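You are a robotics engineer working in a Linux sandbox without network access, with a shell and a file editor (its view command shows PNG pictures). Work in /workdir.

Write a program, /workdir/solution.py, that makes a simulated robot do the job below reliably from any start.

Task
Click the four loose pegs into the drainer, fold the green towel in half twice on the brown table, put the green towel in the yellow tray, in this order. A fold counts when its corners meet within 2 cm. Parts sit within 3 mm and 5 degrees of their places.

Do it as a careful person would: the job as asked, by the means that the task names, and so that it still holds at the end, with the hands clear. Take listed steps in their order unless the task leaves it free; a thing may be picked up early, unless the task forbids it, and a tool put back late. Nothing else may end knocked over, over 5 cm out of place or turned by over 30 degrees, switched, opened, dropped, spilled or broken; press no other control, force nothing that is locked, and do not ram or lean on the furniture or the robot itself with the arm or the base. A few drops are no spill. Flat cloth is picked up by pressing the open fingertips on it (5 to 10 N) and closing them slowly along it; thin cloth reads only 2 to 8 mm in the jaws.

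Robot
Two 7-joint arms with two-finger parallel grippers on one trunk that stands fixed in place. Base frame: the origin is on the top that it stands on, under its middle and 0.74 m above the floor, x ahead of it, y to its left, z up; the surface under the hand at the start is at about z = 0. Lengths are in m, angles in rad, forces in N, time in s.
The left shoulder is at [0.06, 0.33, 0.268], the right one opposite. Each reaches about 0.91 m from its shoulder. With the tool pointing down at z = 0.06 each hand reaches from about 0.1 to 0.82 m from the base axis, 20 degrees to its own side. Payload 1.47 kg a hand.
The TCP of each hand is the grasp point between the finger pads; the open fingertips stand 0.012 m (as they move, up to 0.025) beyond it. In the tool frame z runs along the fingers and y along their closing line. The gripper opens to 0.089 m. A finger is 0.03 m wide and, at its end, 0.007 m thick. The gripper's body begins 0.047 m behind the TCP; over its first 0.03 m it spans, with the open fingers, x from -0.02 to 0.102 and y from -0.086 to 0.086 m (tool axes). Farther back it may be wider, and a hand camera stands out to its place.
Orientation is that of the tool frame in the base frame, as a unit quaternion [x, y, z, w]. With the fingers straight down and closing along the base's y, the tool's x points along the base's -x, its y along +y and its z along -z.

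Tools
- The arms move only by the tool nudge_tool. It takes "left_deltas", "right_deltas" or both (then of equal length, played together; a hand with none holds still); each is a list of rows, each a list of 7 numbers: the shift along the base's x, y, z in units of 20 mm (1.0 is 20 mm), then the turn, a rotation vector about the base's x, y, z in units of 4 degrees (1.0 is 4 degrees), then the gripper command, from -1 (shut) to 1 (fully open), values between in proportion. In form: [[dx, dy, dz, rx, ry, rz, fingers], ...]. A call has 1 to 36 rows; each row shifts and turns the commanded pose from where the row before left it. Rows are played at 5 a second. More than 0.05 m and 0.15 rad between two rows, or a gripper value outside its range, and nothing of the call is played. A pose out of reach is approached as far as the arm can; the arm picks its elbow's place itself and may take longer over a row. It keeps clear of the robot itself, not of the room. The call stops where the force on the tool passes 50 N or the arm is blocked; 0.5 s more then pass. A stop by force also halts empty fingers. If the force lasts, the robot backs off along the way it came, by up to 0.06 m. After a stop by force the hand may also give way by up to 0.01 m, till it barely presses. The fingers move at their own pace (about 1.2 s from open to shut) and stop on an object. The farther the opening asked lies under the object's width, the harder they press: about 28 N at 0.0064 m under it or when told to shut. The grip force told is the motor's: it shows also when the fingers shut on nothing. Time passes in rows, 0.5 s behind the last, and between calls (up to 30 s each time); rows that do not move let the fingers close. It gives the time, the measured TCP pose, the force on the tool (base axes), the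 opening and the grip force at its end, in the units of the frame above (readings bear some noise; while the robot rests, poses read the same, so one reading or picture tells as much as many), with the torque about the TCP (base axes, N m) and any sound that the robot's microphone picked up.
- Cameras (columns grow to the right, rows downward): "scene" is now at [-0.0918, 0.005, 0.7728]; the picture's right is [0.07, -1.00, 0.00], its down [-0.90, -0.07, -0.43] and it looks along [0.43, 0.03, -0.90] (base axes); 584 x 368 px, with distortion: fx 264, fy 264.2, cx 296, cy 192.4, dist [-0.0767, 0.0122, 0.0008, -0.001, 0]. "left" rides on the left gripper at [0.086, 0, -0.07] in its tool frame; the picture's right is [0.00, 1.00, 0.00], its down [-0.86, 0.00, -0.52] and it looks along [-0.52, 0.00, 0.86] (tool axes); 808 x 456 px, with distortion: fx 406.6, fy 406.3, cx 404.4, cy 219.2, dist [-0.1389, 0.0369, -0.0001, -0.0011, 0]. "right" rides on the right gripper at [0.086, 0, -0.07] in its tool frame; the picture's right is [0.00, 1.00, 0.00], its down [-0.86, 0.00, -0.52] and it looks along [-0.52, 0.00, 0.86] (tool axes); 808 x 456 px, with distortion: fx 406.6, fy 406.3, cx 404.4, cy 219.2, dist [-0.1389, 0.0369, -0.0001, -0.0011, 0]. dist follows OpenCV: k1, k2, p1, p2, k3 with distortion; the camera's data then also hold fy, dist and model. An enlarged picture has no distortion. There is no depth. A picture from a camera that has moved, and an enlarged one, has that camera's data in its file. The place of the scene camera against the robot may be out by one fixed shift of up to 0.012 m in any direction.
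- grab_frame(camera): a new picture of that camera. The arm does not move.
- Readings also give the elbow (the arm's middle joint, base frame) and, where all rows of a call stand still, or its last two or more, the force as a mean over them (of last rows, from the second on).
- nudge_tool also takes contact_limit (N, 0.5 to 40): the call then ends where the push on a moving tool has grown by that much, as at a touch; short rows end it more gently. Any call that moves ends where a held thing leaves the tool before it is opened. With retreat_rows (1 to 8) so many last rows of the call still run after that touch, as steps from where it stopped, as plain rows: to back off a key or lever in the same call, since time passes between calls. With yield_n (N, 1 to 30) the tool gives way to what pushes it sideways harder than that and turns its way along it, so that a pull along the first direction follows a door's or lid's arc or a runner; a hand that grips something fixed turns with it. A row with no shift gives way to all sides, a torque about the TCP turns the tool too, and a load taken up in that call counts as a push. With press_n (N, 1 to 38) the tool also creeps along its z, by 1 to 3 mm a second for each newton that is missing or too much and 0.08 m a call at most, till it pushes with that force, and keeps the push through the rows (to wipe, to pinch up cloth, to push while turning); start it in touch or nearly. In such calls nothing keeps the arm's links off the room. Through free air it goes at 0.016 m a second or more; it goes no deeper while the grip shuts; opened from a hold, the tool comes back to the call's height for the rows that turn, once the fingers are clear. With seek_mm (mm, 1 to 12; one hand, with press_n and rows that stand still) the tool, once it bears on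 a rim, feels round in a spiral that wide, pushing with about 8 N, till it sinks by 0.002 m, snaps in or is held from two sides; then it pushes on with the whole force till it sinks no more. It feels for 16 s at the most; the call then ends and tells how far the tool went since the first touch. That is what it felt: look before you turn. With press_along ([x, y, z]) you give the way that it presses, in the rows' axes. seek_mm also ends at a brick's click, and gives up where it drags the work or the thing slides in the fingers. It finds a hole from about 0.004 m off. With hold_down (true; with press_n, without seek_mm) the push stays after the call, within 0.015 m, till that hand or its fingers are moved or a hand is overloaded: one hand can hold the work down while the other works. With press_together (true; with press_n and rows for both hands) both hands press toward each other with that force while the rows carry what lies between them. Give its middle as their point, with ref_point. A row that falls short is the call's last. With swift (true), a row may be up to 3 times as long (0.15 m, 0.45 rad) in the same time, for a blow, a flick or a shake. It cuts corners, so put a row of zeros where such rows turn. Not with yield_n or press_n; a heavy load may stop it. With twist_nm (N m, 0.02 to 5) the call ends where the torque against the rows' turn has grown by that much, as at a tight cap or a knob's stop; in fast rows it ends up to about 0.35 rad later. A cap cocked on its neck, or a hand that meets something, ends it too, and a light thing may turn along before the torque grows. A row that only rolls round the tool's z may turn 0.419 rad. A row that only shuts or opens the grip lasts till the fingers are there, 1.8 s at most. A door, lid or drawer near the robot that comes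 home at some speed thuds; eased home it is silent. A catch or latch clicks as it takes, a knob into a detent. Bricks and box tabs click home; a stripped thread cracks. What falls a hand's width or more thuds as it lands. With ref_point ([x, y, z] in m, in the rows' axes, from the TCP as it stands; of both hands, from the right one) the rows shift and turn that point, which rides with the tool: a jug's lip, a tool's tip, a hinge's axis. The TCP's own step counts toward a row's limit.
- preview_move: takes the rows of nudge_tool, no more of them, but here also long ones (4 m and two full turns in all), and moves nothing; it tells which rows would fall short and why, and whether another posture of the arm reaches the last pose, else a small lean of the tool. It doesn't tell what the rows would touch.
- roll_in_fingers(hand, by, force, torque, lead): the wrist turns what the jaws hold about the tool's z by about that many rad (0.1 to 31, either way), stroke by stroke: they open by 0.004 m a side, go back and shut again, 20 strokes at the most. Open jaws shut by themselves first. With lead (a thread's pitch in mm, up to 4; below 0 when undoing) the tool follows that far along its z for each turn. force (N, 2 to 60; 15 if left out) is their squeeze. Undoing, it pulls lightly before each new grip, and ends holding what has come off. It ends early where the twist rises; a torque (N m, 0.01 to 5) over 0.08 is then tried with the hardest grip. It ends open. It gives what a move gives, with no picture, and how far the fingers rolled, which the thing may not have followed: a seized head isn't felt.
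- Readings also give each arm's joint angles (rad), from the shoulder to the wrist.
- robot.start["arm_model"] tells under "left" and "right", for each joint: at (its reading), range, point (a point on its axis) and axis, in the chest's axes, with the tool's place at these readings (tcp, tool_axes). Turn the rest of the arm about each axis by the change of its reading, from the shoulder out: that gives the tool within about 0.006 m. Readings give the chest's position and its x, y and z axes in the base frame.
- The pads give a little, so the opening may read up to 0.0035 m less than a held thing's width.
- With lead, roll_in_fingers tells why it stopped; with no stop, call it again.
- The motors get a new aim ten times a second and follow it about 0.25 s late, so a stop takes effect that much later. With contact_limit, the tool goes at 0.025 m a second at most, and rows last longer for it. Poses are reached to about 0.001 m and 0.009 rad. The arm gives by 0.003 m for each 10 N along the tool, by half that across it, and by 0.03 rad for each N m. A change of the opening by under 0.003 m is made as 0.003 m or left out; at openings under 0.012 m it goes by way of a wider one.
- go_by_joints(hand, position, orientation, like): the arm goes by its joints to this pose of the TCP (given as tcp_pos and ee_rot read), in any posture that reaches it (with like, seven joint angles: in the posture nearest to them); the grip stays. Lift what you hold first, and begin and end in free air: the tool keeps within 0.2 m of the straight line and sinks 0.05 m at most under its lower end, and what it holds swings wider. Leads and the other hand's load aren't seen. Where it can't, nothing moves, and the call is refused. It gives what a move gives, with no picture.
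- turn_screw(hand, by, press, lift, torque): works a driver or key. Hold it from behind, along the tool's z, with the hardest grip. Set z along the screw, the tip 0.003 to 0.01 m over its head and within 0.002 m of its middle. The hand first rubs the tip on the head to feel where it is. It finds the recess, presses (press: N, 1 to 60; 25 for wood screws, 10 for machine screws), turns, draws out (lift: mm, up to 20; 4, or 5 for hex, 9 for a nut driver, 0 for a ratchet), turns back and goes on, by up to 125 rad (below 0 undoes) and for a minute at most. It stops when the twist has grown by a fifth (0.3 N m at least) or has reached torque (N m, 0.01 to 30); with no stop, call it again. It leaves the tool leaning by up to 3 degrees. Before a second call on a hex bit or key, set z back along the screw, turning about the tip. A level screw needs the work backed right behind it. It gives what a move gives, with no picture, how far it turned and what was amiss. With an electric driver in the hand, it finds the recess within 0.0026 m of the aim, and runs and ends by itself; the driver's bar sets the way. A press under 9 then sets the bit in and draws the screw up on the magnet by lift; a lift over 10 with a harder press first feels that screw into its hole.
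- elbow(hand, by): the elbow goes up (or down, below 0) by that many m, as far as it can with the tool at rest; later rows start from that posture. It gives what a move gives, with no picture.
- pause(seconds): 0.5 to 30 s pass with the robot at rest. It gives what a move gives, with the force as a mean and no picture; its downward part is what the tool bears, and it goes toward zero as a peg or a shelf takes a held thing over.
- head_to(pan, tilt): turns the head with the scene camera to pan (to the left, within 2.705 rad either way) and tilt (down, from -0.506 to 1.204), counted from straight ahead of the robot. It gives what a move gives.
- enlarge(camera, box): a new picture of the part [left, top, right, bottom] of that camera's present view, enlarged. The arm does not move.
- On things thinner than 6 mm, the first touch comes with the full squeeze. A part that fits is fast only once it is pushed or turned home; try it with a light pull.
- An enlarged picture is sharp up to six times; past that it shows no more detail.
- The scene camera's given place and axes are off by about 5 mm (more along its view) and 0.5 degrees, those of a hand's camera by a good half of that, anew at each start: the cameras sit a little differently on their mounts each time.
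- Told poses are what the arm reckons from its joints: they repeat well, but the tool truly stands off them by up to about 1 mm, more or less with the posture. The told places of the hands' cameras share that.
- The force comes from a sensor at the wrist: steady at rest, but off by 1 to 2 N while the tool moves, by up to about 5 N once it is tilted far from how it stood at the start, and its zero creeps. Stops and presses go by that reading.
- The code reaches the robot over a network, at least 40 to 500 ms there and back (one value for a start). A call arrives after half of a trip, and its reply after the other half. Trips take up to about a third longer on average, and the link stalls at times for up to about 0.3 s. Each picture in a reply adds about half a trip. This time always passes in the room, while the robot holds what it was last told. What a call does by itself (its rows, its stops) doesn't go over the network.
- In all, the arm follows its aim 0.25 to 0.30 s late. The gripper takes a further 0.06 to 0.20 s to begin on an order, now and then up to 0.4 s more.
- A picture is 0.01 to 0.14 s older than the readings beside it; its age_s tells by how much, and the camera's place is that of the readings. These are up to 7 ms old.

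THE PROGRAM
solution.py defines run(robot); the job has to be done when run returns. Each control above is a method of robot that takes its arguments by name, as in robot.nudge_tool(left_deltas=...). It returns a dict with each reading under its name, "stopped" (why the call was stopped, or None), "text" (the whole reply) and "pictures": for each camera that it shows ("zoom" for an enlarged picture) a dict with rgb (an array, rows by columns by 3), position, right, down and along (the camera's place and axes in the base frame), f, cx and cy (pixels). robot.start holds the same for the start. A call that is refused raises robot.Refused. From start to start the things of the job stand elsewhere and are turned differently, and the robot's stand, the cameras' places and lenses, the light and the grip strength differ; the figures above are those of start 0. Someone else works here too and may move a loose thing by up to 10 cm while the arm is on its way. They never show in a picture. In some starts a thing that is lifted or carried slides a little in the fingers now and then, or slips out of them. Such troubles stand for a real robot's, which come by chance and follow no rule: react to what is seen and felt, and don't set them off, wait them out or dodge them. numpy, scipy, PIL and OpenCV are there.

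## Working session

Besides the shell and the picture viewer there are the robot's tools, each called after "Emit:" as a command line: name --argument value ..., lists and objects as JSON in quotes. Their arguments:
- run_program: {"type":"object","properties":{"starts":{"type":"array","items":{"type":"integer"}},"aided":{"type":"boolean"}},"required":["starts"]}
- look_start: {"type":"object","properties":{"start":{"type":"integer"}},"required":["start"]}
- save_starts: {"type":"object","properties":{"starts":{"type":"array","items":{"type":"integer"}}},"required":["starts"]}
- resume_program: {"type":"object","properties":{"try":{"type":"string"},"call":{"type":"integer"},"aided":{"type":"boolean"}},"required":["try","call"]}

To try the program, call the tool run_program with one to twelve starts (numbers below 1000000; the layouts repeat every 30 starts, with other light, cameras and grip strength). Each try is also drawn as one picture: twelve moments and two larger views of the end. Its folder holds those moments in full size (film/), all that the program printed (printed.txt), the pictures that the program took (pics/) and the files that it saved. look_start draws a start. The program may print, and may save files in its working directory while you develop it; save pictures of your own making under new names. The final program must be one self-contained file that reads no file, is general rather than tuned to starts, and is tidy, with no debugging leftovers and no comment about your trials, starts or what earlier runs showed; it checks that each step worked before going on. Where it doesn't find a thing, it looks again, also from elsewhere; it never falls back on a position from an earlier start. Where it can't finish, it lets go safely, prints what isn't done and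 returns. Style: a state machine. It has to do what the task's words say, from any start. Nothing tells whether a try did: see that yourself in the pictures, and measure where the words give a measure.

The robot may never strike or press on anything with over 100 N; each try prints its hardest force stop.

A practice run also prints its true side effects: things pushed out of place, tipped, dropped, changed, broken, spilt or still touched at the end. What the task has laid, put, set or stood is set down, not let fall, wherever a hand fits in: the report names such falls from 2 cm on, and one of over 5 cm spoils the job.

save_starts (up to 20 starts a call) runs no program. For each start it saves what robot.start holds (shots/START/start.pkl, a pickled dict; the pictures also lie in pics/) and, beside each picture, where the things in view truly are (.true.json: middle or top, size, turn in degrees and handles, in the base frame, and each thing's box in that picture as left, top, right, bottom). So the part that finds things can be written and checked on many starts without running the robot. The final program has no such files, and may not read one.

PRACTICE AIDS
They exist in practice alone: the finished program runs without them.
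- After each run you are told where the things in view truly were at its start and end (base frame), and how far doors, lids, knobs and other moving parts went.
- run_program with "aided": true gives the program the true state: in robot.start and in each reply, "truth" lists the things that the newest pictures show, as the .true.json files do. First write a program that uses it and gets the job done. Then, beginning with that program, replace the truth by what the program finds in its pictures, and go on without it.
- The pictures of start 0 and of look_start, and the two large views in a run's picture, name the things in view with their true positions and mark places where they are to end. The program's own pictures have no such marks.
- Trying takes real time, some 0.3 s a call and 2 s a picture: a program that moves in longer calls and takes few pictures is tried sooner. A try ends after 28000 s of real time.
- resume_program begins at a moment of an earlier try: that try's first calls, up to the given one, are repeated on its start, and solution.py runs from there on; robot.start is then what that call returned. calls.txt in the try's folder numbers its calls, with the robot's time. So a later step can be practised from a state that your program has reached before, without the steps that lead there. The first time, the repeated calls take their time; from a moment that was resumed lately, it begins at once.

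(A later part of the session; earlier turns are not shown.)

```bash
cd /workdir; cat src/20_motion.py
```

```text
# ---------------------------------------------------------------- moving the arms
class Pose(namedtuple("Pose", "p az lean", defaults=(np.zeros(2),))):
    """The TCP's place; az: where the hand's camera side points; lean: where to and how far the fingers slant."""

    def rotation(self):
        return slant(self.lean) * Rotation.from_euler("yz", [np.pi, self.az - np.pi])


def slant(lean):
    return Rotation.from_rotvec(at(-across(lean), 0.0))


def radial(hand, point):
    """Direction from the arm's base to a point."""
    return heading(np.asarray(point)[:2] - BASE[hand])


def lean_needed(hand, place):
    """The least outward lean (inward below zero) that keeps the wrist well within reach and the elbow off the wall."""
    leans = np.radians(sorted(range(-44, 61, 2), key=abs))
    out = distance(place[:2], BASE[hand]) - WRIST_BACK * np.sin(leans) - WRIST_ASIDE * np.cos(leans)
    up = place[2] - SHOULDER_Z + WRIST_BACK * np.cos(leans) - WRIST_ASIDE * np.sin(leans)
    wrist = np.hypot(out, up)
    spread = np.arccos(np.clip((UPPER_ARM ** 2 + wrist ** 2 - FOREARM ** 2) / (2 * UPPER_ARM * wrist), -1, 1))
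    elbow = UPPER_ARM * np.cos(np.arctan2(up, out) + spread)
    return leans[np.argmin(np.abs(wrist - np.clip(wrist, *WRIST_RANGE)) + np.maximum(-ELBOW_BACK - elbow, 0))]


def easy(hand, place, az=None):
    """A pose at that place, as upright as the arm's reach allows; unless told, the camera points outward."""
    place, outward = np.asarray(place, float), radial(hand, place)
    return Pose(place, outward if az is None else az, lean_needed(hand, place) * direction(outward))


def unwound(hand, pose):
    """The same pose, its azimuth counted so that the last joint never has to pass its stop."""
    outward = radial(hand, pose.p)
    return pose._replace(az=outward + wrap(pose.az - outward))


def blend(a, b, share):
    return Pose(*(x + (y - x) * share for x, y in zip(a, b)))


def swing(hand, start, end, count=None):
    """Poses that lead from start to end round the arm's own base instead of across it."""
    first, turn = radial(hand, start.p), wrap(radial(hand, end.p) - radial(hand, start.p))
    count = count or int(abs(turn) / 0.45) + 1
    end, poses = unwound(hand, end), []
    for share in np.arange(1, count + 1) / count:
        reach = np.interp(share, (0, 1), [distance(pose.p[:2], BASE[hand]) for pose in (start, end)])
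        pose = blend(start, end, share)
        poses.append(pose._replace(p=at(BASE[hand] + reach * direction(first + share * turn), pose.p[2])))
    return poses


class Arms:
    """The robot's controls, with the newest readings kept."""

    def __init__(self, robot):
        self.robot = robot
        self.reading = robot.start
        self.heard = ""
        self.mount = {hand: np.zeros(6) for hand in HANDS}
        self.asked = {hand: 0.0 if self.squeeze(hand) > 3 else self.opening(hand) for hand in HANDS}

    def call(self, control, **arguments):
        try:
            reply = getattr(self.robot, control)(**arguments)
        except self.robot.Refused as refusal:
            raise Setback(f"{control} was refused: {refusal}") from None
        if "left_tcp_pos" in reply:
            self.reading = reply
        self.heard += str(reply.get("heard", ""))
        return reply

    # readings
    def place(self, hand):
        return np.array(self.reading[hand + "_tcp_pos"], float)

    def rotation(self, hand):
        return Rotation.from_quat(self.reading[hand + "_ee_rot"])

    def force(self, hand):
        return np.array(self.reading[hand + "_ft_force"], float)

    def opening(self, hand):
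        return float(self.reading[hand + "_gripper_width"])

    def squeeze(self, hand):
        return float(self.reading[hand + "_grasp_force"])

    def pose(self, hand):
        place, fingers = self.place(hand), self.rotation(hand).apply(UP)
        lean = unit(fingers[:2]) * np.arctan2(np.hypot(*fingers[:2]), -fingers[2])
        az = heading((slant(lean).inv() * self.rotation(hand)).apply((1.0, 0.0, 0.0)))
        wound = radial(hand, place) + SIDE[hand] * self.reading[hand + "_joint angles"][6]
        return Pose(place, wound + wrap(az - wound), lean)

    # pictures
    def picture(self, camera):
        return self.call("grab_frame", camera=camera)["pictures"][camera]

    def look(self, camera):
        picture = self.picture(camera)
        return hand_view(picture, self.place(camera), self.mount[camera]) if camera in HANDS else View(picture)

    def enlarge(self, camera, view, points, margin):
        """An enlarged picture of the part of the present view that holds the points."""
        pixels = view.project(points)
        low = np.clip(pixels.min(0) - margin, 0, view.size - 24)
        high = np.clip(pixels.max(0) + margin, low + 20, view.size - 1)
        reply = self.call("enlarge", camera=camera, box=[int(v) for v in (*low, *high)])
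        return View(reply["pictures"]["zoom"], view.shift, view.turn)

    # moves
    def _rows(self, ways, step):
        """Rows that take each hand through its poses, all hands in step."""
        tracks = {hand: [self.pose(hand)] for hand in ways}
        for stage in zip(*ways.values()):
            legs = {hand: (tracks[hand][-1], unwound(hand, pose)) for hand, pose in zip(ways, stage)}
            length = max(max(distance(a.p, b.p) / step, np.hypot(b.az - a.az, distance(a.lean, b.lean)) / (3.2 * step))
                         for a, b in legs.values())
            count = max(1, int(np.ceil(length - 0.02)))
            for hand, (a, b) in legs.items():
                tracks[hand] += [blend(a, b, k / count) for k in range(1, count + 1)]
        rows = {}
        for hand, track in tracks.items():
            turns = [self.rotation(hand)] + [pose.rotation() for pose in track[1:]]
            fingers = self.fingers(self.asked[hand])
            rows[hand] = [[*((b.p - a.p) / ROW_SHIFT), *((s * r.inv()).as_rotvec() / ROW_TURN), fingers]
                          for a, b, r, s in zip(track, track[1:], turns, turns[1:])]
        return rows

    @staticmethod
    def fingers(opening):
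        return float(np.clip(2 * opening / MAX_OPENING - 1, -1, 1))

    def play(self, rows, **options):
        """Plays rows; tells whether they ended at a touch that was asked for."""
        for first in range(0, len(next(iter(rows.values()))), MAX_ROWS):
            part = {hand + "_deltas": np.array(part[first:first + MAX_ROWS], float).tolist()
                    for hand, part in rows.items()}
            reply = self.call("nudge_tool", **part, **options)
            if reply["stopped"]:
                if "as much as was asked" in reply["stopped"]:
                    return True
                raise (Slipped if "left the tool" in reply["stopped"] else Setback)(reply["stopped"])
        return False

    def travel(self, ways, step=0.045, openings=None, slack=0.004, **options):
        """Moves one or both hands through lists of poses; tells whether a touch ended the move."""
        self.asked.update(openings or {})
        for _ in range(2):
            if self.play(self._rows(ways, step), **options):
                return True
            ways = {hand: way[-1:] for hand, way in ways.items() if distance(self.place(hand), way[-1].p) > slack}
            if not ways:
                return False
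        raise Setback(f"the {' and '.join(ways)} hand fell short of its aim")

    def go(self, hand, *poses, opening=None, **options):
        return self.travel({hand: poses}, openings=None if opening is None else {hand: opening}, **options)

    def swing_to(self, hand, pose, *then, **options):
        return self.go(hand, *swing(hand, self.pose(hand), pose), *then, **options)

    def press(self, hand, force, rows, shift=(0.0, 0.0), **options):
        """Pushes straight down with that force, meanwhile shifting sideways."""
        row = [*(np.asarray(shift) / rows / ROW_SHIFT), 0, 0, 0, 0, self.fingers(self.asked[hand])]
        self.play({hand: [row] * rows}, press_n=force, press_along=[0, 0, -1], **options)

    def shifted(self, hand, shift):
        pose = self.pose(hand)
        return pose._replace(p=pose.p + np.asarray(shift, float))

    def grip(self, openings):
        self.asked.update(openings)
        self.play({hand: [[0] * 6 + [self.fingers(opening)]] for hand, opening in openings.items()})

    def ease_fingers(self, towards, widths, **options):
        """Takes the fingers slowly through these openings; the finger on the side toward stays where it is."""
        self.asked.update({hand: widths[-1] for hand in towards})
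        with contextlib.suppress(Slipped):
            self.play({hand: [[*(toward * (before - width) / 2 / ROW_SHIFT), 0, 0, 0, 0, self.fingers(width)]
                              for before, width in zip([widths[0], *widths], widths)]
                       for hand, toward in towards.items()}, **options)

    def steer(self, hand, steps):
        """Plays one row for each pair of a pose and an opening."""
        poses = [self.pose(hand)] + [unwound(hand, pose) for pose, _ in steps]
        turns = [self.rotation(hand)] + [pose.rotation() for pose in poses[1:]]
        self.asked[hand] = steps[-1][1]
        with contextlib.suppress(Slipped):
            self.play({hand: [[*((b.p - a.p) / ROW_SHIFT), *((s * r.inv()).as_rotvec() / ROW_TURN), self.fingers(opening)]
                              for a, b, r, s, (_, opening) in zip(poses, poses[1:], turns, turns[1:], steps)]})

    def raise_elbows(self):
        """Brings an elbow that has drifted to the side, where there may be a wall, back over its arm."""
        for hand in HANDS:
            aside = across(direction(radial(hand, self.place(hand)))) @ (self.reading[hand + "_elbow"][:2] - BASE[hand])
            if abs(aside) > 0.08 and self.place(hand)[2] > 0.1:
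                was = np.array(self.reading[hand + "_elbow"])
                self.call("elbow", hand=hand, by=0.25)
                note("elbow", hand, aside, was, np.array(self.reading[hand + "_elbow"]), self.place(hand))

    def reachable(self, ways):
        """Asks the robot whether the hands can go through these poses from where they are."""
        rows = self._rows(ways, 0.3)
        try:
            reply = self.call("preview_move", **{hand + "_deltas": np.array(part).tolist() for hand, part in rows.items()})
        except Setback:
            return False
        return "fall short" not in reply["text"]

    def take_posture(self, hand, pose):
        """Goes to a pose by the joints, into the posture with the elbow straight up."""
        outward = radial(hand, pose.p)
        like = [-SIDE[hand] * outward, -0.5, 0.0, 2.1, 0.0, 1.4, SIDE[hand] * wrap(pose.az - outward)]
        reply = self.call("go_by_joints", hand=hand, position=pose.p.tolist(),
                          orientation=pose.rotation().as_quat().tolist(), like=like)
        if reply["stopped"]:
            raise Setback(reply["stopped"])
```

```bash
cd /workdir; cat src/40_towel.py src/50_job.py
```

```text
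# ---------------------------------------------------------------- seeing the towel
TOWEL = np.array([0.37, 0.26])
STRIPE_PITCH, STRIPE_WIDTH = 0.065, 0.009       # the pale stripes run along the towel's length
FRINGE = 0.0025                                 # the towel looks this much larger all round
# A pinch leaves a crease, and one near a corner would make the corner stand up. So the towel is
# taken by a ridge that meets a short edge this far from the corner, or that points at the corner.
HEM_ALONG, HEM_INSIDE, NOSE_INSIDE = 0.052, 0.016, 0.045
Corner = namedtuple("Corner", "tip inward angle")
Ridge = namedtuple("Ridge", "xy az on_hem")     # az: from the ridge's outer end into the cloth


def disc(radius):
    cells = int(round(radius))
    return cv2.getStructuringElement(cv2.MORPH_ELLIPSE, (2 * cells + 1, 2 * cells + 1))


def stripe_side(guess, middle):
    """The place nearest to a guess that lies within the stripe with that middle."""
    return np.clip(guess, middle - STRIPE_WIDTH / 2, middle + STRIPE_WIDTH / 2)


class Cloth:
    """The towel's outline on the table as one view shows it: its green, and the pale stripes next to that."""

    def __init__(self, view, low, high, step=0.0015, z=0.002):
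        self.grid = grid = Grid(low, high, step)
        pixels = view.project(grid.level(z))
        self.seen = view.shows(pixels, 1)
        red, green, blue = (sample(plane, pixels) for plane in view.colours)
        tint = (green - red) / (green + red + 10)
        core = (tint > 0.06) & (green > 1.08 * blue) & (green > 22)
        core = cv2.morphologyEx(core.astype(np.uint8), cv2.MORPH_OPEN, disc(0.002 / step))
        beyond = cv2.distanceTransform(1 - core, cv2.DIST_L2, 3) * step
        wood = tint[(beyond < 0.06) & (tint < -0.06) & (blue > 0.35 * green)]
        pale = (tint > (0.52 * np.median(wood) if wood.size else -0.06)) & (blue > 0.52 * green) & (green > 45)
        mask = (core | (pale & (beyond < 0.016))).astype(np.uint8)
        mask = cv2.morphologyEx(cv2.morphologyEx(mask, cv2.MORPH_CLOSE, disc(0.002 / step)), cv2.MORPH_OPEN, disc(1))
        outline = max(cv2.findContours(mask, cv2.RETR_EXTERNAL, cv2.CHAIN_APPROX_NONE)[0], key=cv2.contourArea,
                      default=np.zeros((1, 1, 2), np.int32))
        self.mask = cv2.drawContours(np.zeros_like(mask), [outline], 0, 1, cv2.FILLED)
        plain = np.median(tint[core > 0]) if core.any() else 1.0
        self.stripes = (np.clip(1.4 - 2 * tint / plain, 0, 1) * self.mask).astype(np.float32)
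        self.cells = outline[:, 0]
        self.outline = grid.place(self.cells)
        self.true_edge = ndimage.binary_erosion(self.seen, iterations=3)[self.cells[:, 1], self.cells[:, 0]]
        self.area = self.mask.sum() * step ** 2

    def covers(self, xy):
        return sample(self.mask, self.grid.cell(xy)) > 0

    def box(self):
        """The smallest rectangle round the outline, its longer side first and pointing to the left."""
        centre, size, angle = cv2.minAreaRect(self.outline.astype(np.float32))
        return Box(np.array(centre), np.radians(angle + 90 * (size[1] > size[0])) % np.pi, np.sort(size)[::-1])

    def corners(self, radius=0.03, widest=np.radians(150)):
        """The outline's corners, the sharpest first."""
        kernel = disc(radius / self.grid.step).astype(np.float32)
        offsets = np.arange(len(kernel), dtype=np.float32) - len(kernel) // 2
        columns, rows = self.cells.T

        def summed(weights, image):
            return cv2.filter2D(image.astype(np.float32), -1, weights, borderType=cv2.BORDER_CONSTANT)[rows, columns]

        angles = 2 * np.pi * summed(kernel / kernel.sum(), self.mask | ~self.seen)
        inward = np.arctan2(summed(kernel * offsets[:, None], self.mask), summed(kernel * offsets, self.mask))
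        found = []
        for k in np.argsort(angles)[:np.sum(angles < widest)]:
            near = np.linalg.norm(self.outline - self.outline[k], axis=1) < 0.6 * radius
            if angles[k] <= angles[near].min() and not near[found].any():
                found.append(k)
        return [Corner(self.outline[k], float(inward[k]), float(angles[k])) for k in found]

    def far_edge(self):
        """The straight edge that faces away from the robot, as a Box that points left; no length if there is none."""
        rows = self.mask.any(1)
        far = np.stack([np.where(self.mask, self.grid.xy[..., 0], -1.0).max(1), self.grid.xy[:, 0, 1]], 1)[rows]
        yaws = np.radians(np.arange(68, 112.1, 0.5))
        depths = across(direction(yaws)) @ far.T
        on_edge = np.abs(depths - np.median(depths, 1, keepdims=True)) < 0.005
        points = far[on_edge[on_edge.sum(1).argmax()]]
        if len(points) < 10:
            return Box(far.mean(0), np.pi / 2, np.zeros(2))
        frame = Box(points.mean(0), np.pi / 2 - np.arctan(np.polyfit(points[:, 1], points[:, 0], 1)[0]), None)
        runs, depths = frame.local(self.outline).T
        runs = runs[depths < 0.09]
        return Box(frame.place(((runs.min() + runs.max()) / 2, 0.0)), frame.yaw,
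                   np.array([np.ptp(runs), len(points) * self.grid.step / np.sin(frame.yaw)]))

    def edge(self, start, along, inward, band, reach=0.025):
        """How far inward of a line the outline runs, over a band along the line; nan if it isn't seen there."""
        points = self.outline[self.true_edge] - start
        run, depth = points @ along, points @ inward
        depth = depth[(run > band[0]) & (run < band[1]) & (np.abs(depth) < reach)]
        return float(np.median(depth)) if len(depth) * self.grid.step > 0.4 * (band[1] - band[0]) else np.nan

    def profile(self, image, start, along, inward, runs, depths):
        """For each run along a line: a map's mean over the depths inward of it."""
        places = start + np.asarray(runs)[:, None, None] * along + np.asarray(depths)[:, None] * inward
        return sample(image.astype(np.float32), self.grid.cell(places)).mean(1)

    def stripe(self, start, along, inward, low, high):
        """How far along a short edge a stripe meets it, between low and high; nan if none does."""
        runs = np.arange(low, high, 0.001)
        pale = ndimage.uniform_filter1d(self.profile(self.stripes, start, along, inward, runs,
                                                     np.linspace(0.006, 0.036, 11)), 5)
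        band = (np.abs(runs - runs[pale.argmax()]) < STRIPE_WIDTH) & (pale > 0.5 * pale.max())
        return float(runs[band].mean()) if pale.max() > 0.6 else np.nan

    def hem_ridge(self, corner):
        """The ridge on a corner's short edge, if that lies flat and free up to its first stripe; else None."""
        index = np.linalg.norm(self.outline - corner.tip, axis=1).argmin()
        runs = np.arange(-0.04, 0.09, 0.001)
        for way in (1, -1):
            points = self.outline[(index + way * np.arange(1 + len(self.outline) // 2)) % len(self.outline)]
            away = np.maximum.accumulate(np.linalg.norm(points - points[0], axis=1))
            part = points[(away > 0.022) & (away < 0.078)]
            if len(part) < 10:
                continue
            _, spreads, (along, _) = np.linalg.svd(part - part.mean(0), full_matrices=False)
            along = along * np.sign(along @ (part[-1] - points[0]))
            inward = across(along) * np.sign(across(along) @ direction(corner.inward))
            start = part.mean(0) + along * ((points[0] - part.mean(0)) @ along)
            stripe = self.stripe(start, along, inward, 0.03, 0.084)
            between = (runs > stripe - 0.045) & (runs < stripe - 0.012)
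            pale, covered = (self.profile(image, start, along, inward, runs, np.linspace(low, 0.038, 9))
                             for image, low in ((self.stripes, 0.006), (self.mask, 0.028)))
            if (between.any() and spreads[1] / np.sqrt(len(part)) < 0.002 and pale[between].mean() < 0.2
                    and covered[between].min() > 0.5):
                long_edge = stripe_side(runs[covered > 0.5][0] + FRINGE + STRIPE_PITCH, stripe) - STRIPE_PITCH
                return Ridge(start + (long_edge + HEM_ALONG) * along + HEM_INSIDE * inward, heading(inward), True)
        return None

    def nose_ridge(self, corner):
        """A ridge that points at a corner, in the middle of the cloth behind it."""
        offsets = self.grid.xy[self.mask > 0] - corner.tip
        behind = offsets[np.abs(np.linalg.norm(offsets, axis=1) - NOSE_INSIDE) < 0.01]
        inward = unit(behind.mean(0)) if len(behind) else direction(corner.inward)
        return Ridge(corner.tip + NOSE_INSIDE * inward, heading(inward), False)

    def ridge(self, corner):
        return self.hem_ridge(corner) or self.nose_ridge(corner)
# ---------------------------------------------------------------- the job: looking round
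def lookout(hand, x=0.42, y=0.28):
    return Pose(np.array([x, y * SIDE[hand], 0.38]), 0.0, np.radians([12, 0]))


class Worker:
    """What all states share: the arms, what has been found, and looking round."""

    def __init__(self, robot):
        self.arms = Arms(robot)
        self.table = self.tray = self.drainer = self.block = self.head_view = None
        self.calibrated = set()

    def begin(self):
        for hand in sorted(HANDS, key=lambda hand: -abs(self.arms.place(hand)[1])):
            self.arms.take_posture(hand, lookout(hand))
        self.arms.call("head_to", pan=0.0, tilt=1.12)
        return self.survey

    def calibrated_look(self, hand):
        """A picture with the fingers open, which also tells how the camera sits if that isn't known yet."""
        arms = self.arms
        picture = arms.picture(hand)
        mount = None if hand in self.calibrated else find_mount(View(picture))
        if mount is not None:
            arms.mount[hand] = mount
            self.calibrated.add(hand)
        return hand_view(picture, arms.place(hand), arms.mount[hand])

    def look_round(self, x=0.42, y=0.28):
        """Pictures of the whole table from both hands, with open and with shut fingers, and from the head."""
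        arms = self.arms
        for hand in HANDS:
            if distance(arms.place(hand), lookout(hand, x, y).p) > 0.01 or arms.opening(hand) < 0.085:
                arms.swing_to(hand, lookout(hand, x, y), opening=MAX_OPENING)
        arms.grip({hand: MAX_OPENING for hand in HANDS})
        views = [self.calibrated_look(hand) for hand in HANDS]
        arms.grip({hand: 0.012 for hand in HANDS})
        return views + [arms.look(camera) for camera in (*HANDS, "scene")]

    def note_drainer(self, drainer):
        """Keeps the drainer's pose, its sockets numbered as before."""
        if self.drainer is not None and abs(wrap(drainer.yaw - self.drainer.yaw)) > np.pi / 2:
            drainer = drainer._replace(yaw=drainer.yaw + np.pi)
        self.drainer = drainer

    def survey_things(self):
        """Finds the table and what stands on it, looking again from elsewhere if something is missed."""
        for spot in ((0.42, 0.28), (0.36, 0.17), (0.40, 0.38)):
            views = self.look_round(*spot)
            self.table = self.table or find_table(views)
            tray, drainer = find_tray(views, self.table), find_drainer(views[:-1], self.table)
            if tray and drainer:
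                self.tray, self.head_view = tray, views[-1]
                self.note_drainer(drainer)
                return views
        raise Setback("the tray or the drainer was not found")
```

```bash
cd /workdir; cat src/58_room.py src/60_spread.py
```

```text
# ---------------------------------------------------------------- the job: room for the towel
CLEAR_Z = 0.19                      # at this height the fingers clear the drainer's pegs
PATCH = np.array([0.28, 0.45])      # the free table that the towel needs
TRAY_ASIDE = 0.36                   # from the patch's middle to the tray's, which then lies lengthwise beside it
RIM_GRIP_Z, RIM_OPENING = 0.036, 0.026
MAST = Box(np.zeros(2), 0.0, np.array([0.15, 0.08]))


def spread_over(box):
    return box.place(box.size * np.array(list(itertools.product(np.linspace(-0.5, 0.5, 13), repeat=2))))


def tray_way(start, goal):
    """The tray's places from start to goal; it turns while it is farthest from the arms' bases."""
    bend = (goal.centre[0], start.centre[1]) if goal.centre[0] > start.centre[0] else (start.centre[0], goal.centre[1])
    stops = np.array([(*start.centre, start.yaw), (*bend, min(start, goal, key=lambda box: box.centre[0]).yaw),
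                      (*goal.centre, goal.yaw)])
    places = np.array([np.interp(np.linspace(0, 2, 13), range(3), part) for part in stops.T]).T
    return [Box(place[:2], place[2], TRAY_SIZE) for place in places]


def turned_like(box, other):
    """The same rectangle, its yaw counted within a quarter turn of another's."""
    return box._replace(yaw=other.yaw + wrap(2 * (box.yaw - other.yaw)) / 2)


class RoomMaker(Worker):
    """Chooses a free patch of table for the towel; slides the tray next to it and, later, back."""

    def __init__(self, robot):
        super().__init__(robot)
        self.far = self.mid = self.tray_home = self.tray_aside = None

    def spot(self, ahead, left, z):
        """A place counted from the middle of the patch's far edge."""
        return np.array([self.far + ahead, self.mid + left, z])

    def park(self, *hands):
        """Takes empty hands up and out of the head's view of the patch."""
        arms = self.arms
        rests = {hand: easy(hand, (0.36, SIDE[hand] * max(SIDE[hand] * self.mid + 0.38, 0.22), 0.26), 0.0) for hand in hands}
        ways = {hand: self.route(hand, rest) for hand, rest in rests.items() if distance(arms.place(hand), rest.p) > 0.01}
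        if ways:
            arms.travel(ways)
        for hand in hands:
            if abs(arms.reading[hand + "_joint angles"][2]) > 0.5:
                note("posture", hand, arms.reading[hand + "_joint angles"])
                arms.take_posture(hand, rests[hand])

    def route(self, hand, goal):
        """A way over everything that stands on the table, to a pose or, if that is low, to above it."""
        start, end = (pose if pose.p[2] > CLEAR_Z else easy(hand, at(pose.p, CLEAR_Z), pose.az)
                      for pose in (self.arms.pose(hand), goal))
        return [start] + swing(hand, start, end, 4)

    @property
    def tray_hand(self):
        return "left" if self.tray.centre[1] > self.drainer.centre[1] else "right"

    def has_room(self, points):
        """Whether parts of a low hand may be there: clear of the drainer's pegs and of walls behind the table."""
        return (self.drainer._replace(size=RACK_SIZE).outside(points).min() > 0 and points[:, 0].max() < 0.59
                and np.abs(points[:, 1] - self.table.centre[1]).max() < TABLE_SIZE[1] / 2 + 0.05)

    def choose_patch(self):
        side, front = SIDE[self.tray_hand], self.table.centre[0] + TABLE_SIZE[0] / 2
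        self.far = min(front - 0.025, 0.46)
        fixed = np.concatenate([spread_over(box) for box in (self.drainer, self.block)])
        plans = []
        for mid in np.arange(-0.33, 0.335, 0.005):
            patch = Box(np.array([self.far - 0.11, mid]), 0.0, PATCH)
            tray = turned_like(Box(np.array([self.far - 0.092, mid + side * TRAY_ASIDE]), np.pi / 2, TRAY_SIZE), self.tray)
            if (side * (mid - self.drainer.centre[1]) > 0 and patch.outside(fixed).min() > 0
                    and self.table.outside(spread_over(tray)).max() < 0.005):
                elbow_room = min(patch.outside(spread_over(self.drainer)).min(), 0.02)
                plans.append((abs(mid) + 0.3 * distance(tray.centre, self.tray.centre) - 3 * elbow_room, mid, tray))
        if not plans:
            raise Setback("there is no room for the towel")
        _, self.mid, self.tray_aside = min(plans, key=lambda plan: plan[0])
        note("plan", self.far, self.mid, "tray", tuple(self.tray), "->", self.tray_aside.centre)

    def look_at_tray(self):
        """Finds the tray afresh with the hand's camera; gives the view."""
        hand = self.tray_hand
        for outward in (0.08, 0.14):
            place = self.tray.centre + outward * direction(radial(hand, self.tray.centre))
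            place[1] = np.clip(place[1], *(self.table.centre[1] + np.array([-0.55, 0.55])))
            self.arms.go(hand, *self.route(hand, easy(hand, at(place, 0.33))), opening=MAX_OPENING)
            view = self.arms.look(hand)
            tray = find_tray([view], self.table)
            if tray:
                self.tray = turned_like(tray, self.tray)
                return view
        raise Setback("the tray is no longer where it was")

    def rim_grip(self, way, towel):
        """The hand's poses along the tray's way, holding the rim where the towel is not in the way."""
        hand, grips = self.tray_hand, []
        for axis, sign, share, turn in itertools.product((0, 1), (-1, 1), (-0.25, 0.0, 0.25), (-1, 1)):
            poses = [Pose(at(tray.place((TRAY_SIZE - 0.004) * np.roll((sign / 2, share), axis)), RIM_GRIP_Z),
                          tray.yaw + (axis + turn) * np.pi / 2) for tray in way]
            reaches = [distance(pose.p[:2], BASE[hand]) for pose in poses]
            twist = max(abs(wrap(pose.az - radial(hand, pose.p))) for pose in poses)
            ends = [Box(pose.p[:2], pose.az, None).place([(0.105, 0.0), (0.0, 0.07), (0.0, -0.07)]) for pose in poses]
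            if 0.225 < min(reaches) and max(reaches) < 0.66 and twist < 2.4 and self.has_room(np.concatenate(ends)):
                xy = poses[0].p[:2]
                free = np.linalg.norm(towel.outline - xy, axis=1).min() * (-1 if towel.covers(xy) else 1)
                grips.append((min(free, 0.04) - 0.01 * abs(share) - 0.002 * twist, poses))
        if not grips:
            raise Setback("the tray's rim cannot be reached")
        return max(grips, key=lambda grip: grip[0])[1]

    def slide_tray(self, goal):
        """Takes the tray by its rim and slides it to the goal, unless it stands there."""
        arms, hand = self.arms, self.tray_hand
        for _ in range(3):
            view = self.look_at_tray()
            self.tray_home = self.tray_home or self.tray
            note("tray now", self.tray.centre - goal.centre, self.tray.yaw - goal.yaw)
            if distance(self.tray.centre, goal.centre) < 0.012 and abs(self.tray.yaw - goal.yaw) < 0.06:
                return
            towel = Cloth(view, self.tray.centre - 0.24, self.tray.centre + 0.24, 0.002, z=0.012)
            first, *way = self.rim_grip(tray_way(self.tray, goal), towel)
            arms.go(hand, easy(hand, at(first.p, 0.15), first.az), first._replace(p=at(first.p, 0.06)), opening=RIM_OPENING)
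            if not arms.go(hand, first, contact_limit=5):
                arms.grip({hand: 0.0})
                note("rim", first.p, first.az, arms.opening(hand), arms.force(hand))
                if 0.0005 < arms.opening(hand) < 0.008:
                    arms.go(hand, *(pose._replace(p=pose.p + 0.001 * UP) for pose in way), step=0.012)
                    self.tray = goal
                arms.grip({hand: RIM_OPENING})
            arms.go(hand, arms.shifted(hand, 0.1 * UP), step=0.03)
        raise Setback("the tray did not follow")

    def make_room(self):
        self.choose_patch()
        self.park(OTHER[self.tray_hand])
        self.slide_tray(self.tray_aside)
        return self.size_up
# ---------------------------------------------------------------- the job: spreading the towel
TIPS = 0.025                # the shut fingertips stand this far below the TCP
HOVER_Z, HANG_Z = 0.12, 0.475
ASTRIDE = 0.044             # the opening from which a ridge is pinched up
GENTLE = 0.007              # the opening that holds a bunch of layers without knotting them
# Trailing the towel from both hands: ahead of the patch's far edge, and above the height where it touches down.
SPREADING = ((0.09, 0.02), (0.0, -0.03), (-0.13, -0.11), (-0.18, -0.15), (-0.2, -0.18))


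class Spreader(RoomMaker):
    """The states that get the crumpled towel flat, by moving one hand after the other to its free corners."""

    def __init__(self, robot):
        super().__init__(robot)
        self.holder = None                              # the hand that took the towel last
        self.facing = dict.fromkeys(HANDS, True)        # whether a hand's camera is on the towel's side of its grip

    def turned(self, hand, turn):
        """The azimuth at which a hand's ridge points toward the other hand, as far as turn allows."""
        return -SIDE[hand] * turn if self.facing[hand] else SIDE[hand] * np.pi / 2

    def abreast(self, ahead, span, z):
        """Both hands side by side, turned toward each other as far as there is room between them."""
        turn = np.interp(span, (0.17, 0.26), (0, np.pi / 2))
        ahead = min(ahead, 0.52 - self.far)
        poses = {hand: easy(hand, self.spot(ahead, SIDE[hand] * span / 2, z), self.turned(hand, turn)) for hand in HANDS}
        return {hand: pose._replace(p=pose.p - at(TIPS * pose.lean, 0.0)) for hand, pose in poses.items()}

    def together(self, *stages, **options):
        self.arms.raise_elbows()
        return self.arms.travel({hand: [stage[hand] for stage in stages] for hand in HANDS}, **options)

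    def span(self):
        return distance(*(self.arms.place(hand) for hand in HANDS))

    def overview(self, whole_table=False):
        """The towel as the head sees it."""
        low, high = (((0.0, -0.6), (0.68, 0.7)) if whole_table else
                     (self.spot(-0.31, -0.29, 0.0)[:2], self.spot(0.10, 0.29, 0.0)[:2]))
        bounds = at(list(itertools.product(*zip(low, high))), 0.0)
        cloth = Cloth(self.arms.enlarge("scene", self.head_view, bounds, 4), low, high)
        note_truth(self.arms)
        return cloth

    def close_look(self, hand, near, reach=0.11, z=0.002):
        return Cloth(self.arms.look(hand), near - reach, near + reach, 0.001, z)

    # pinching
    def hand_fits(self, hand, xy, az, opening):
        """Whether the hand can stand on the table there."""
        frame, other = Box(xy, az, None), self.arms.pose(OTHER[hand])
        body = frame.place([(0.105, 0.025), (0.105, -0.025), (0.0, 0.07), (0.0, -0.07), (-0.04, 0.0)])
        tips = frame.place(list(itertools.product((-0.016, 0.016), np.linspace(-1, 1, 15) * (opening / 2 + 0.008))))
        return (0.215 < distance(xy, BASE[hand]) < 0.70 and abs(wrap(az - radial(hand, xy))) < np.radians(140)
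                and self.has_room(body) and MAST.outside(body).min() > 0.02
                and min(np.linalg.norm(body - point[:2], axis=1).min() for point in (other.p, BASE[OTHER[hand]])) > 0.11
                and self.table.outside(tips).max() < 0.012 and np.abs(self.tray.outside(tips) + 0.002).min() > 0.004
                and min(box.outside(tips).min() for box in (self.block, self.drainer)) > 0.002)

    def ridge_pose(self, hand, ridge):
        """The hand astride a ridge, its camera on the towel's side if there is room; None if it does not fit."""
        return next((Pose(at(ridge.xy, TIPS), az) for az in (ridge.az, ridge.az + np.pi)
                     if self.hand_fits(hand, ridge.xy, az, ASTRIDE)), None)

    def holds(self, hand):
        return self.arms.asked[hand] < 0.02 and self.arms.opening(hand) > 0.0012

    def firm_up(self, hand):
        """Shuts a gentle grip in which only a thin part of the towel lies."""
        if self.arms.asked[hand] == GENTLE and self.arms.opening(hand) < GENTLE + 0.001:
            self.arms.grip({hand: 0.0})

    def check_holds(self, *hands):
        for hand in hands:
            self.firm_up(hand)
            if not self.holds(hand):
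                raise Slipped("the towel slipped out")

    def let_go(self, *hands):
        self.arms.grip({hand: ASTRIDE for hand in hands})

    def touch_down(self, hand, pose, opening):
        self.arms.go(hand, *(pose._replace(p=at(pose.p, z)) for z in (0.08, 0.05)), step=0.03, opening=opening)
        self.arms.go(hand, pose._replace(p=at(pose.p, 0.012)), contact_limit=4, slack=0.02)

    def nip(self, poses, opening=ASTRIDE, gently=False):
        """Presses the open fingertips on the cloth and closes them slowly; tells whether they all hold it.

        Where a hand leans, the finger that it leans toward stays in place and the other one sweeps the table."""
        arms = self.arms
        for hand, pose in poses.items():
            self.touch_down(hand, pose, opening)
        felt = [arms.place(h)[2] for h in poses]
        arms.ease_fingers({hand: unit(pose.lean) for hand, pose in poses.items()},
                          [*np.arange(opening, 0.0115, -0.004), GENTLE], press_n=10, press_along=[0, 0, -1])
        felt += [arms.opening(h) for h in poses]
        for rise in (0.004, 0.03, 0.04):
            if any(arms.asked[hand] == GENTLE for hand in poses):
                with contextlib.suppress(Slipped):
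                    arms.travel({hand: [arms.shifted(hand, rise * UP)] for hand in poses}, step=0.02, slack=0.02)
                felt += [arms.opening(h) for h in poses]
                for hand in poses:
                    self.firm_up(hand) if gently else arms.grip({hand: 0.0})
        note("nipped", list(poses), felt, "w", [arms.opening(h) for h in poses], [arms.place(h) for h in poses])
        return all(self.holds(hand) for hand in poses)

    def pinch(self, hand, cloth, corner):
        """Pinches the towel near a corner after a close look at it, wider after a miss; tells whether it holds."""
        arms = self.arms
        for opening in (ASTRIDE, ASTRIDE + 0.008, ASTRIDE + 0.016):
            pose = self.ridge_pose(hand, cloth.ridge(corner))
            if pose is None or not arms.reachable({hand: [*self.route(hand, pose), pose]}):
                note("unreachable", hand, pose and tuple(pose), arms.reading["text"][:300])
                break
            way = self.route(hand, pose) if distance(arms.place(hand)[:2], pose.p[:2]) > 0.05 else []
            arms.go(hand, *way, pose._replace(p=at(pose.p, HOVER_Z)), opening=opening)
            cloth = self.close_look(hand, corner.tip)
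            near = [c for c in cloth.corners() if distance(c.tip, corner.tip) < 0.045 and abs(wrap(c.inward - corner.inward)) < 1]
            corner = min(near, key=lambda c: distance(c.tip, corner.tip) + 0.01 * c.angle, default=None)
            ridge = corner and cloth.ridge(corner)
            note("corner", hand, corner and tuple(corner), ridge and tuple(ridge), true_near(corner))
            pose = ridge and self.ridge_pose(hand, ridge)
            if pose is None:
                break
            if self.nip({hand: pose}, opening, gently=True):
                self.holder, self.facing[hand] = hand, pose.az == ridge.az
                return True
            self.let_go(hand)
        return False

    # states
    def take_corner(self):
        """Takes the towel, as it lies, by one of its ends."""
        self.park(*HANDS)
        cloth = self.overview(whole_table=True)
        choices = []
        for corner in cloth.corners():
            ridge = cloth.ridge(corner)
            merit = 4 * distance(corner.tip, cloth.outline.mean(0)) - 0.15 * corner.angle + 0.2 * ridge.on_hem
            choices += [(merit + 3 * SIDE[hand] * self.mid - 0.3 * distance(corner.tip, BASE[hand]), hand, corner)
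                        for hand in HANDS if self.ridge_pose(hand, ridge)]
        for _, hand, corner in sorted(choices, key=lambda choice: -choice[0])[:4]:
            if self.pinch(hand, cloth, corner):
                return self.take_tail
            self.park(hand)
        raise Setback("no corner of the towel could be pinched")

    def in_lane(self, hand, along, z):
        """A pose over the lane that crosses the patch toward the hand's own side."""
        place = self.spot(-0.08, along * SIDE[hand], z)
        place[1] = np.clip(place[1], BASE[hand][1] - 0.6, BASE[hand][1] + 0.6)
        return easy(hand, place, self.turned(hand, np.pi / 4))

    def hang_up(self):
        """Lifts the towel by the one hand that holds it, to the start of that hand's lane."""
        arms, hand = self.arms, self.holder
        self.park(OTHER[hand])
        start, end = arms.pose(hand), self.in_lane(hand, -0.19, HANG_Z)
        arms.go(hand, easy(hand, at(start.p + (end.p - start.p) / 3, max(start.p[2], 0.38)), start.az), step=0.025)
        self.check_holds(hand)
        arms.raise_elbows()
        arms.swing_to(hand, end, step=0.03)

    def take_tail(self):
        """The hanging towel ends in one of its corners: trails that on to the table and pinches it."""
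        arms, holder, picker = self.arms, self.holder, OTHER[self.holder]
        self.hang_up()
        for way in (((0.08, 0.33), (0.23, 0.21)), ((0.30, 0.12),)):
            arms.go(holder, *(self.in_lane(holder, *point) for point in way), step=0.03)
            self.check_holds(holder)
            cloth = self.overview()
            tail = min(cloth.corners(), key=lambda c: SIDE[holder] * c.tip[1] + 0.02 * c.angle, default=None)
            if tail and self.pinch(picker, cloth, tail):
                return self.open_up
            self.park(picker)
        raise Setback("the towel's tail could not be pinched")

    def trail(self, span):
        """Lets the towel down from both hands, drawing it toward the robot so that nothing is tucked under."""
        hang = np.interp(span, (0.17, 0.28), (0.33, 0.22))
        self.together(self.abreast(-0.03, span, hang + 0.07), self.abreast(SPREADING[0][0], span, hang + 0.055), step=0.03)
        self.together(*(self.abreast(ahead, span, hang + rise) for ahead, rise in SPREADING), step=0.022, slack=0.02)

    def open_up(self):
        """Draws the towel taut between both hands and trails it on to the patch."""
        self.together(self.abreast(-0.06, np.clip(self.span(), 0.18, 0.26), 0.33), step=0.03)
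        self.together(self.abreast(-0.06, 0.42, 0.33), contact_limit=2)
        note("stretch", self.span(), [self.arms.opening(h) for h in HANDS], self.facing)
        self.check_holds(*HANDS)
        self.arms.look("scene")
        self.trail(self.span() - 0.008)
        self.check_holds(*HANDS)
        edge = self.overview().far_edge()
        note("far edge", tuple(edge), edge.centre[0] - self.far)
        if edge.size[1] > 0.2 and edge.centre[0] > self.far - 0.075 and self.span() > 0.26:
            self.let_go(*HANDS)
            return self.size_up
        return self.take_ear

    def take_ear(self):
        """The hand that has held the towel longer moves to the free corner that shares a long edge with the other's."""
        picker, held = OTHER[self.holder], self.arms.place(self.holder)[:2]
        self.let_go(picker)
        self.park(picker)
        cloth = self.overview()
        ears = []
        for corner in cloth.corners():
            ridge = cloth.ridge(corner)
            aim = np.cos(ridge.az - heading(held - ridge.xy))
            note("ear", tuple(corner), tuple(ridge), aim, true_near(corner))
            if corner.tip[0] > self.far - 0.1 and aim > 0.7 and self.ridge_pose(picker, ridge):
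                ears.append((ridge.on_hem - 5 * abs(distance(corner.tip, held) - 0.35), corner))
        if ears and self.pinch(picker, cloth, max(ears, key=lambda ear: ear[0])[1]):
            return self.open_up
        return self.take_tail
```

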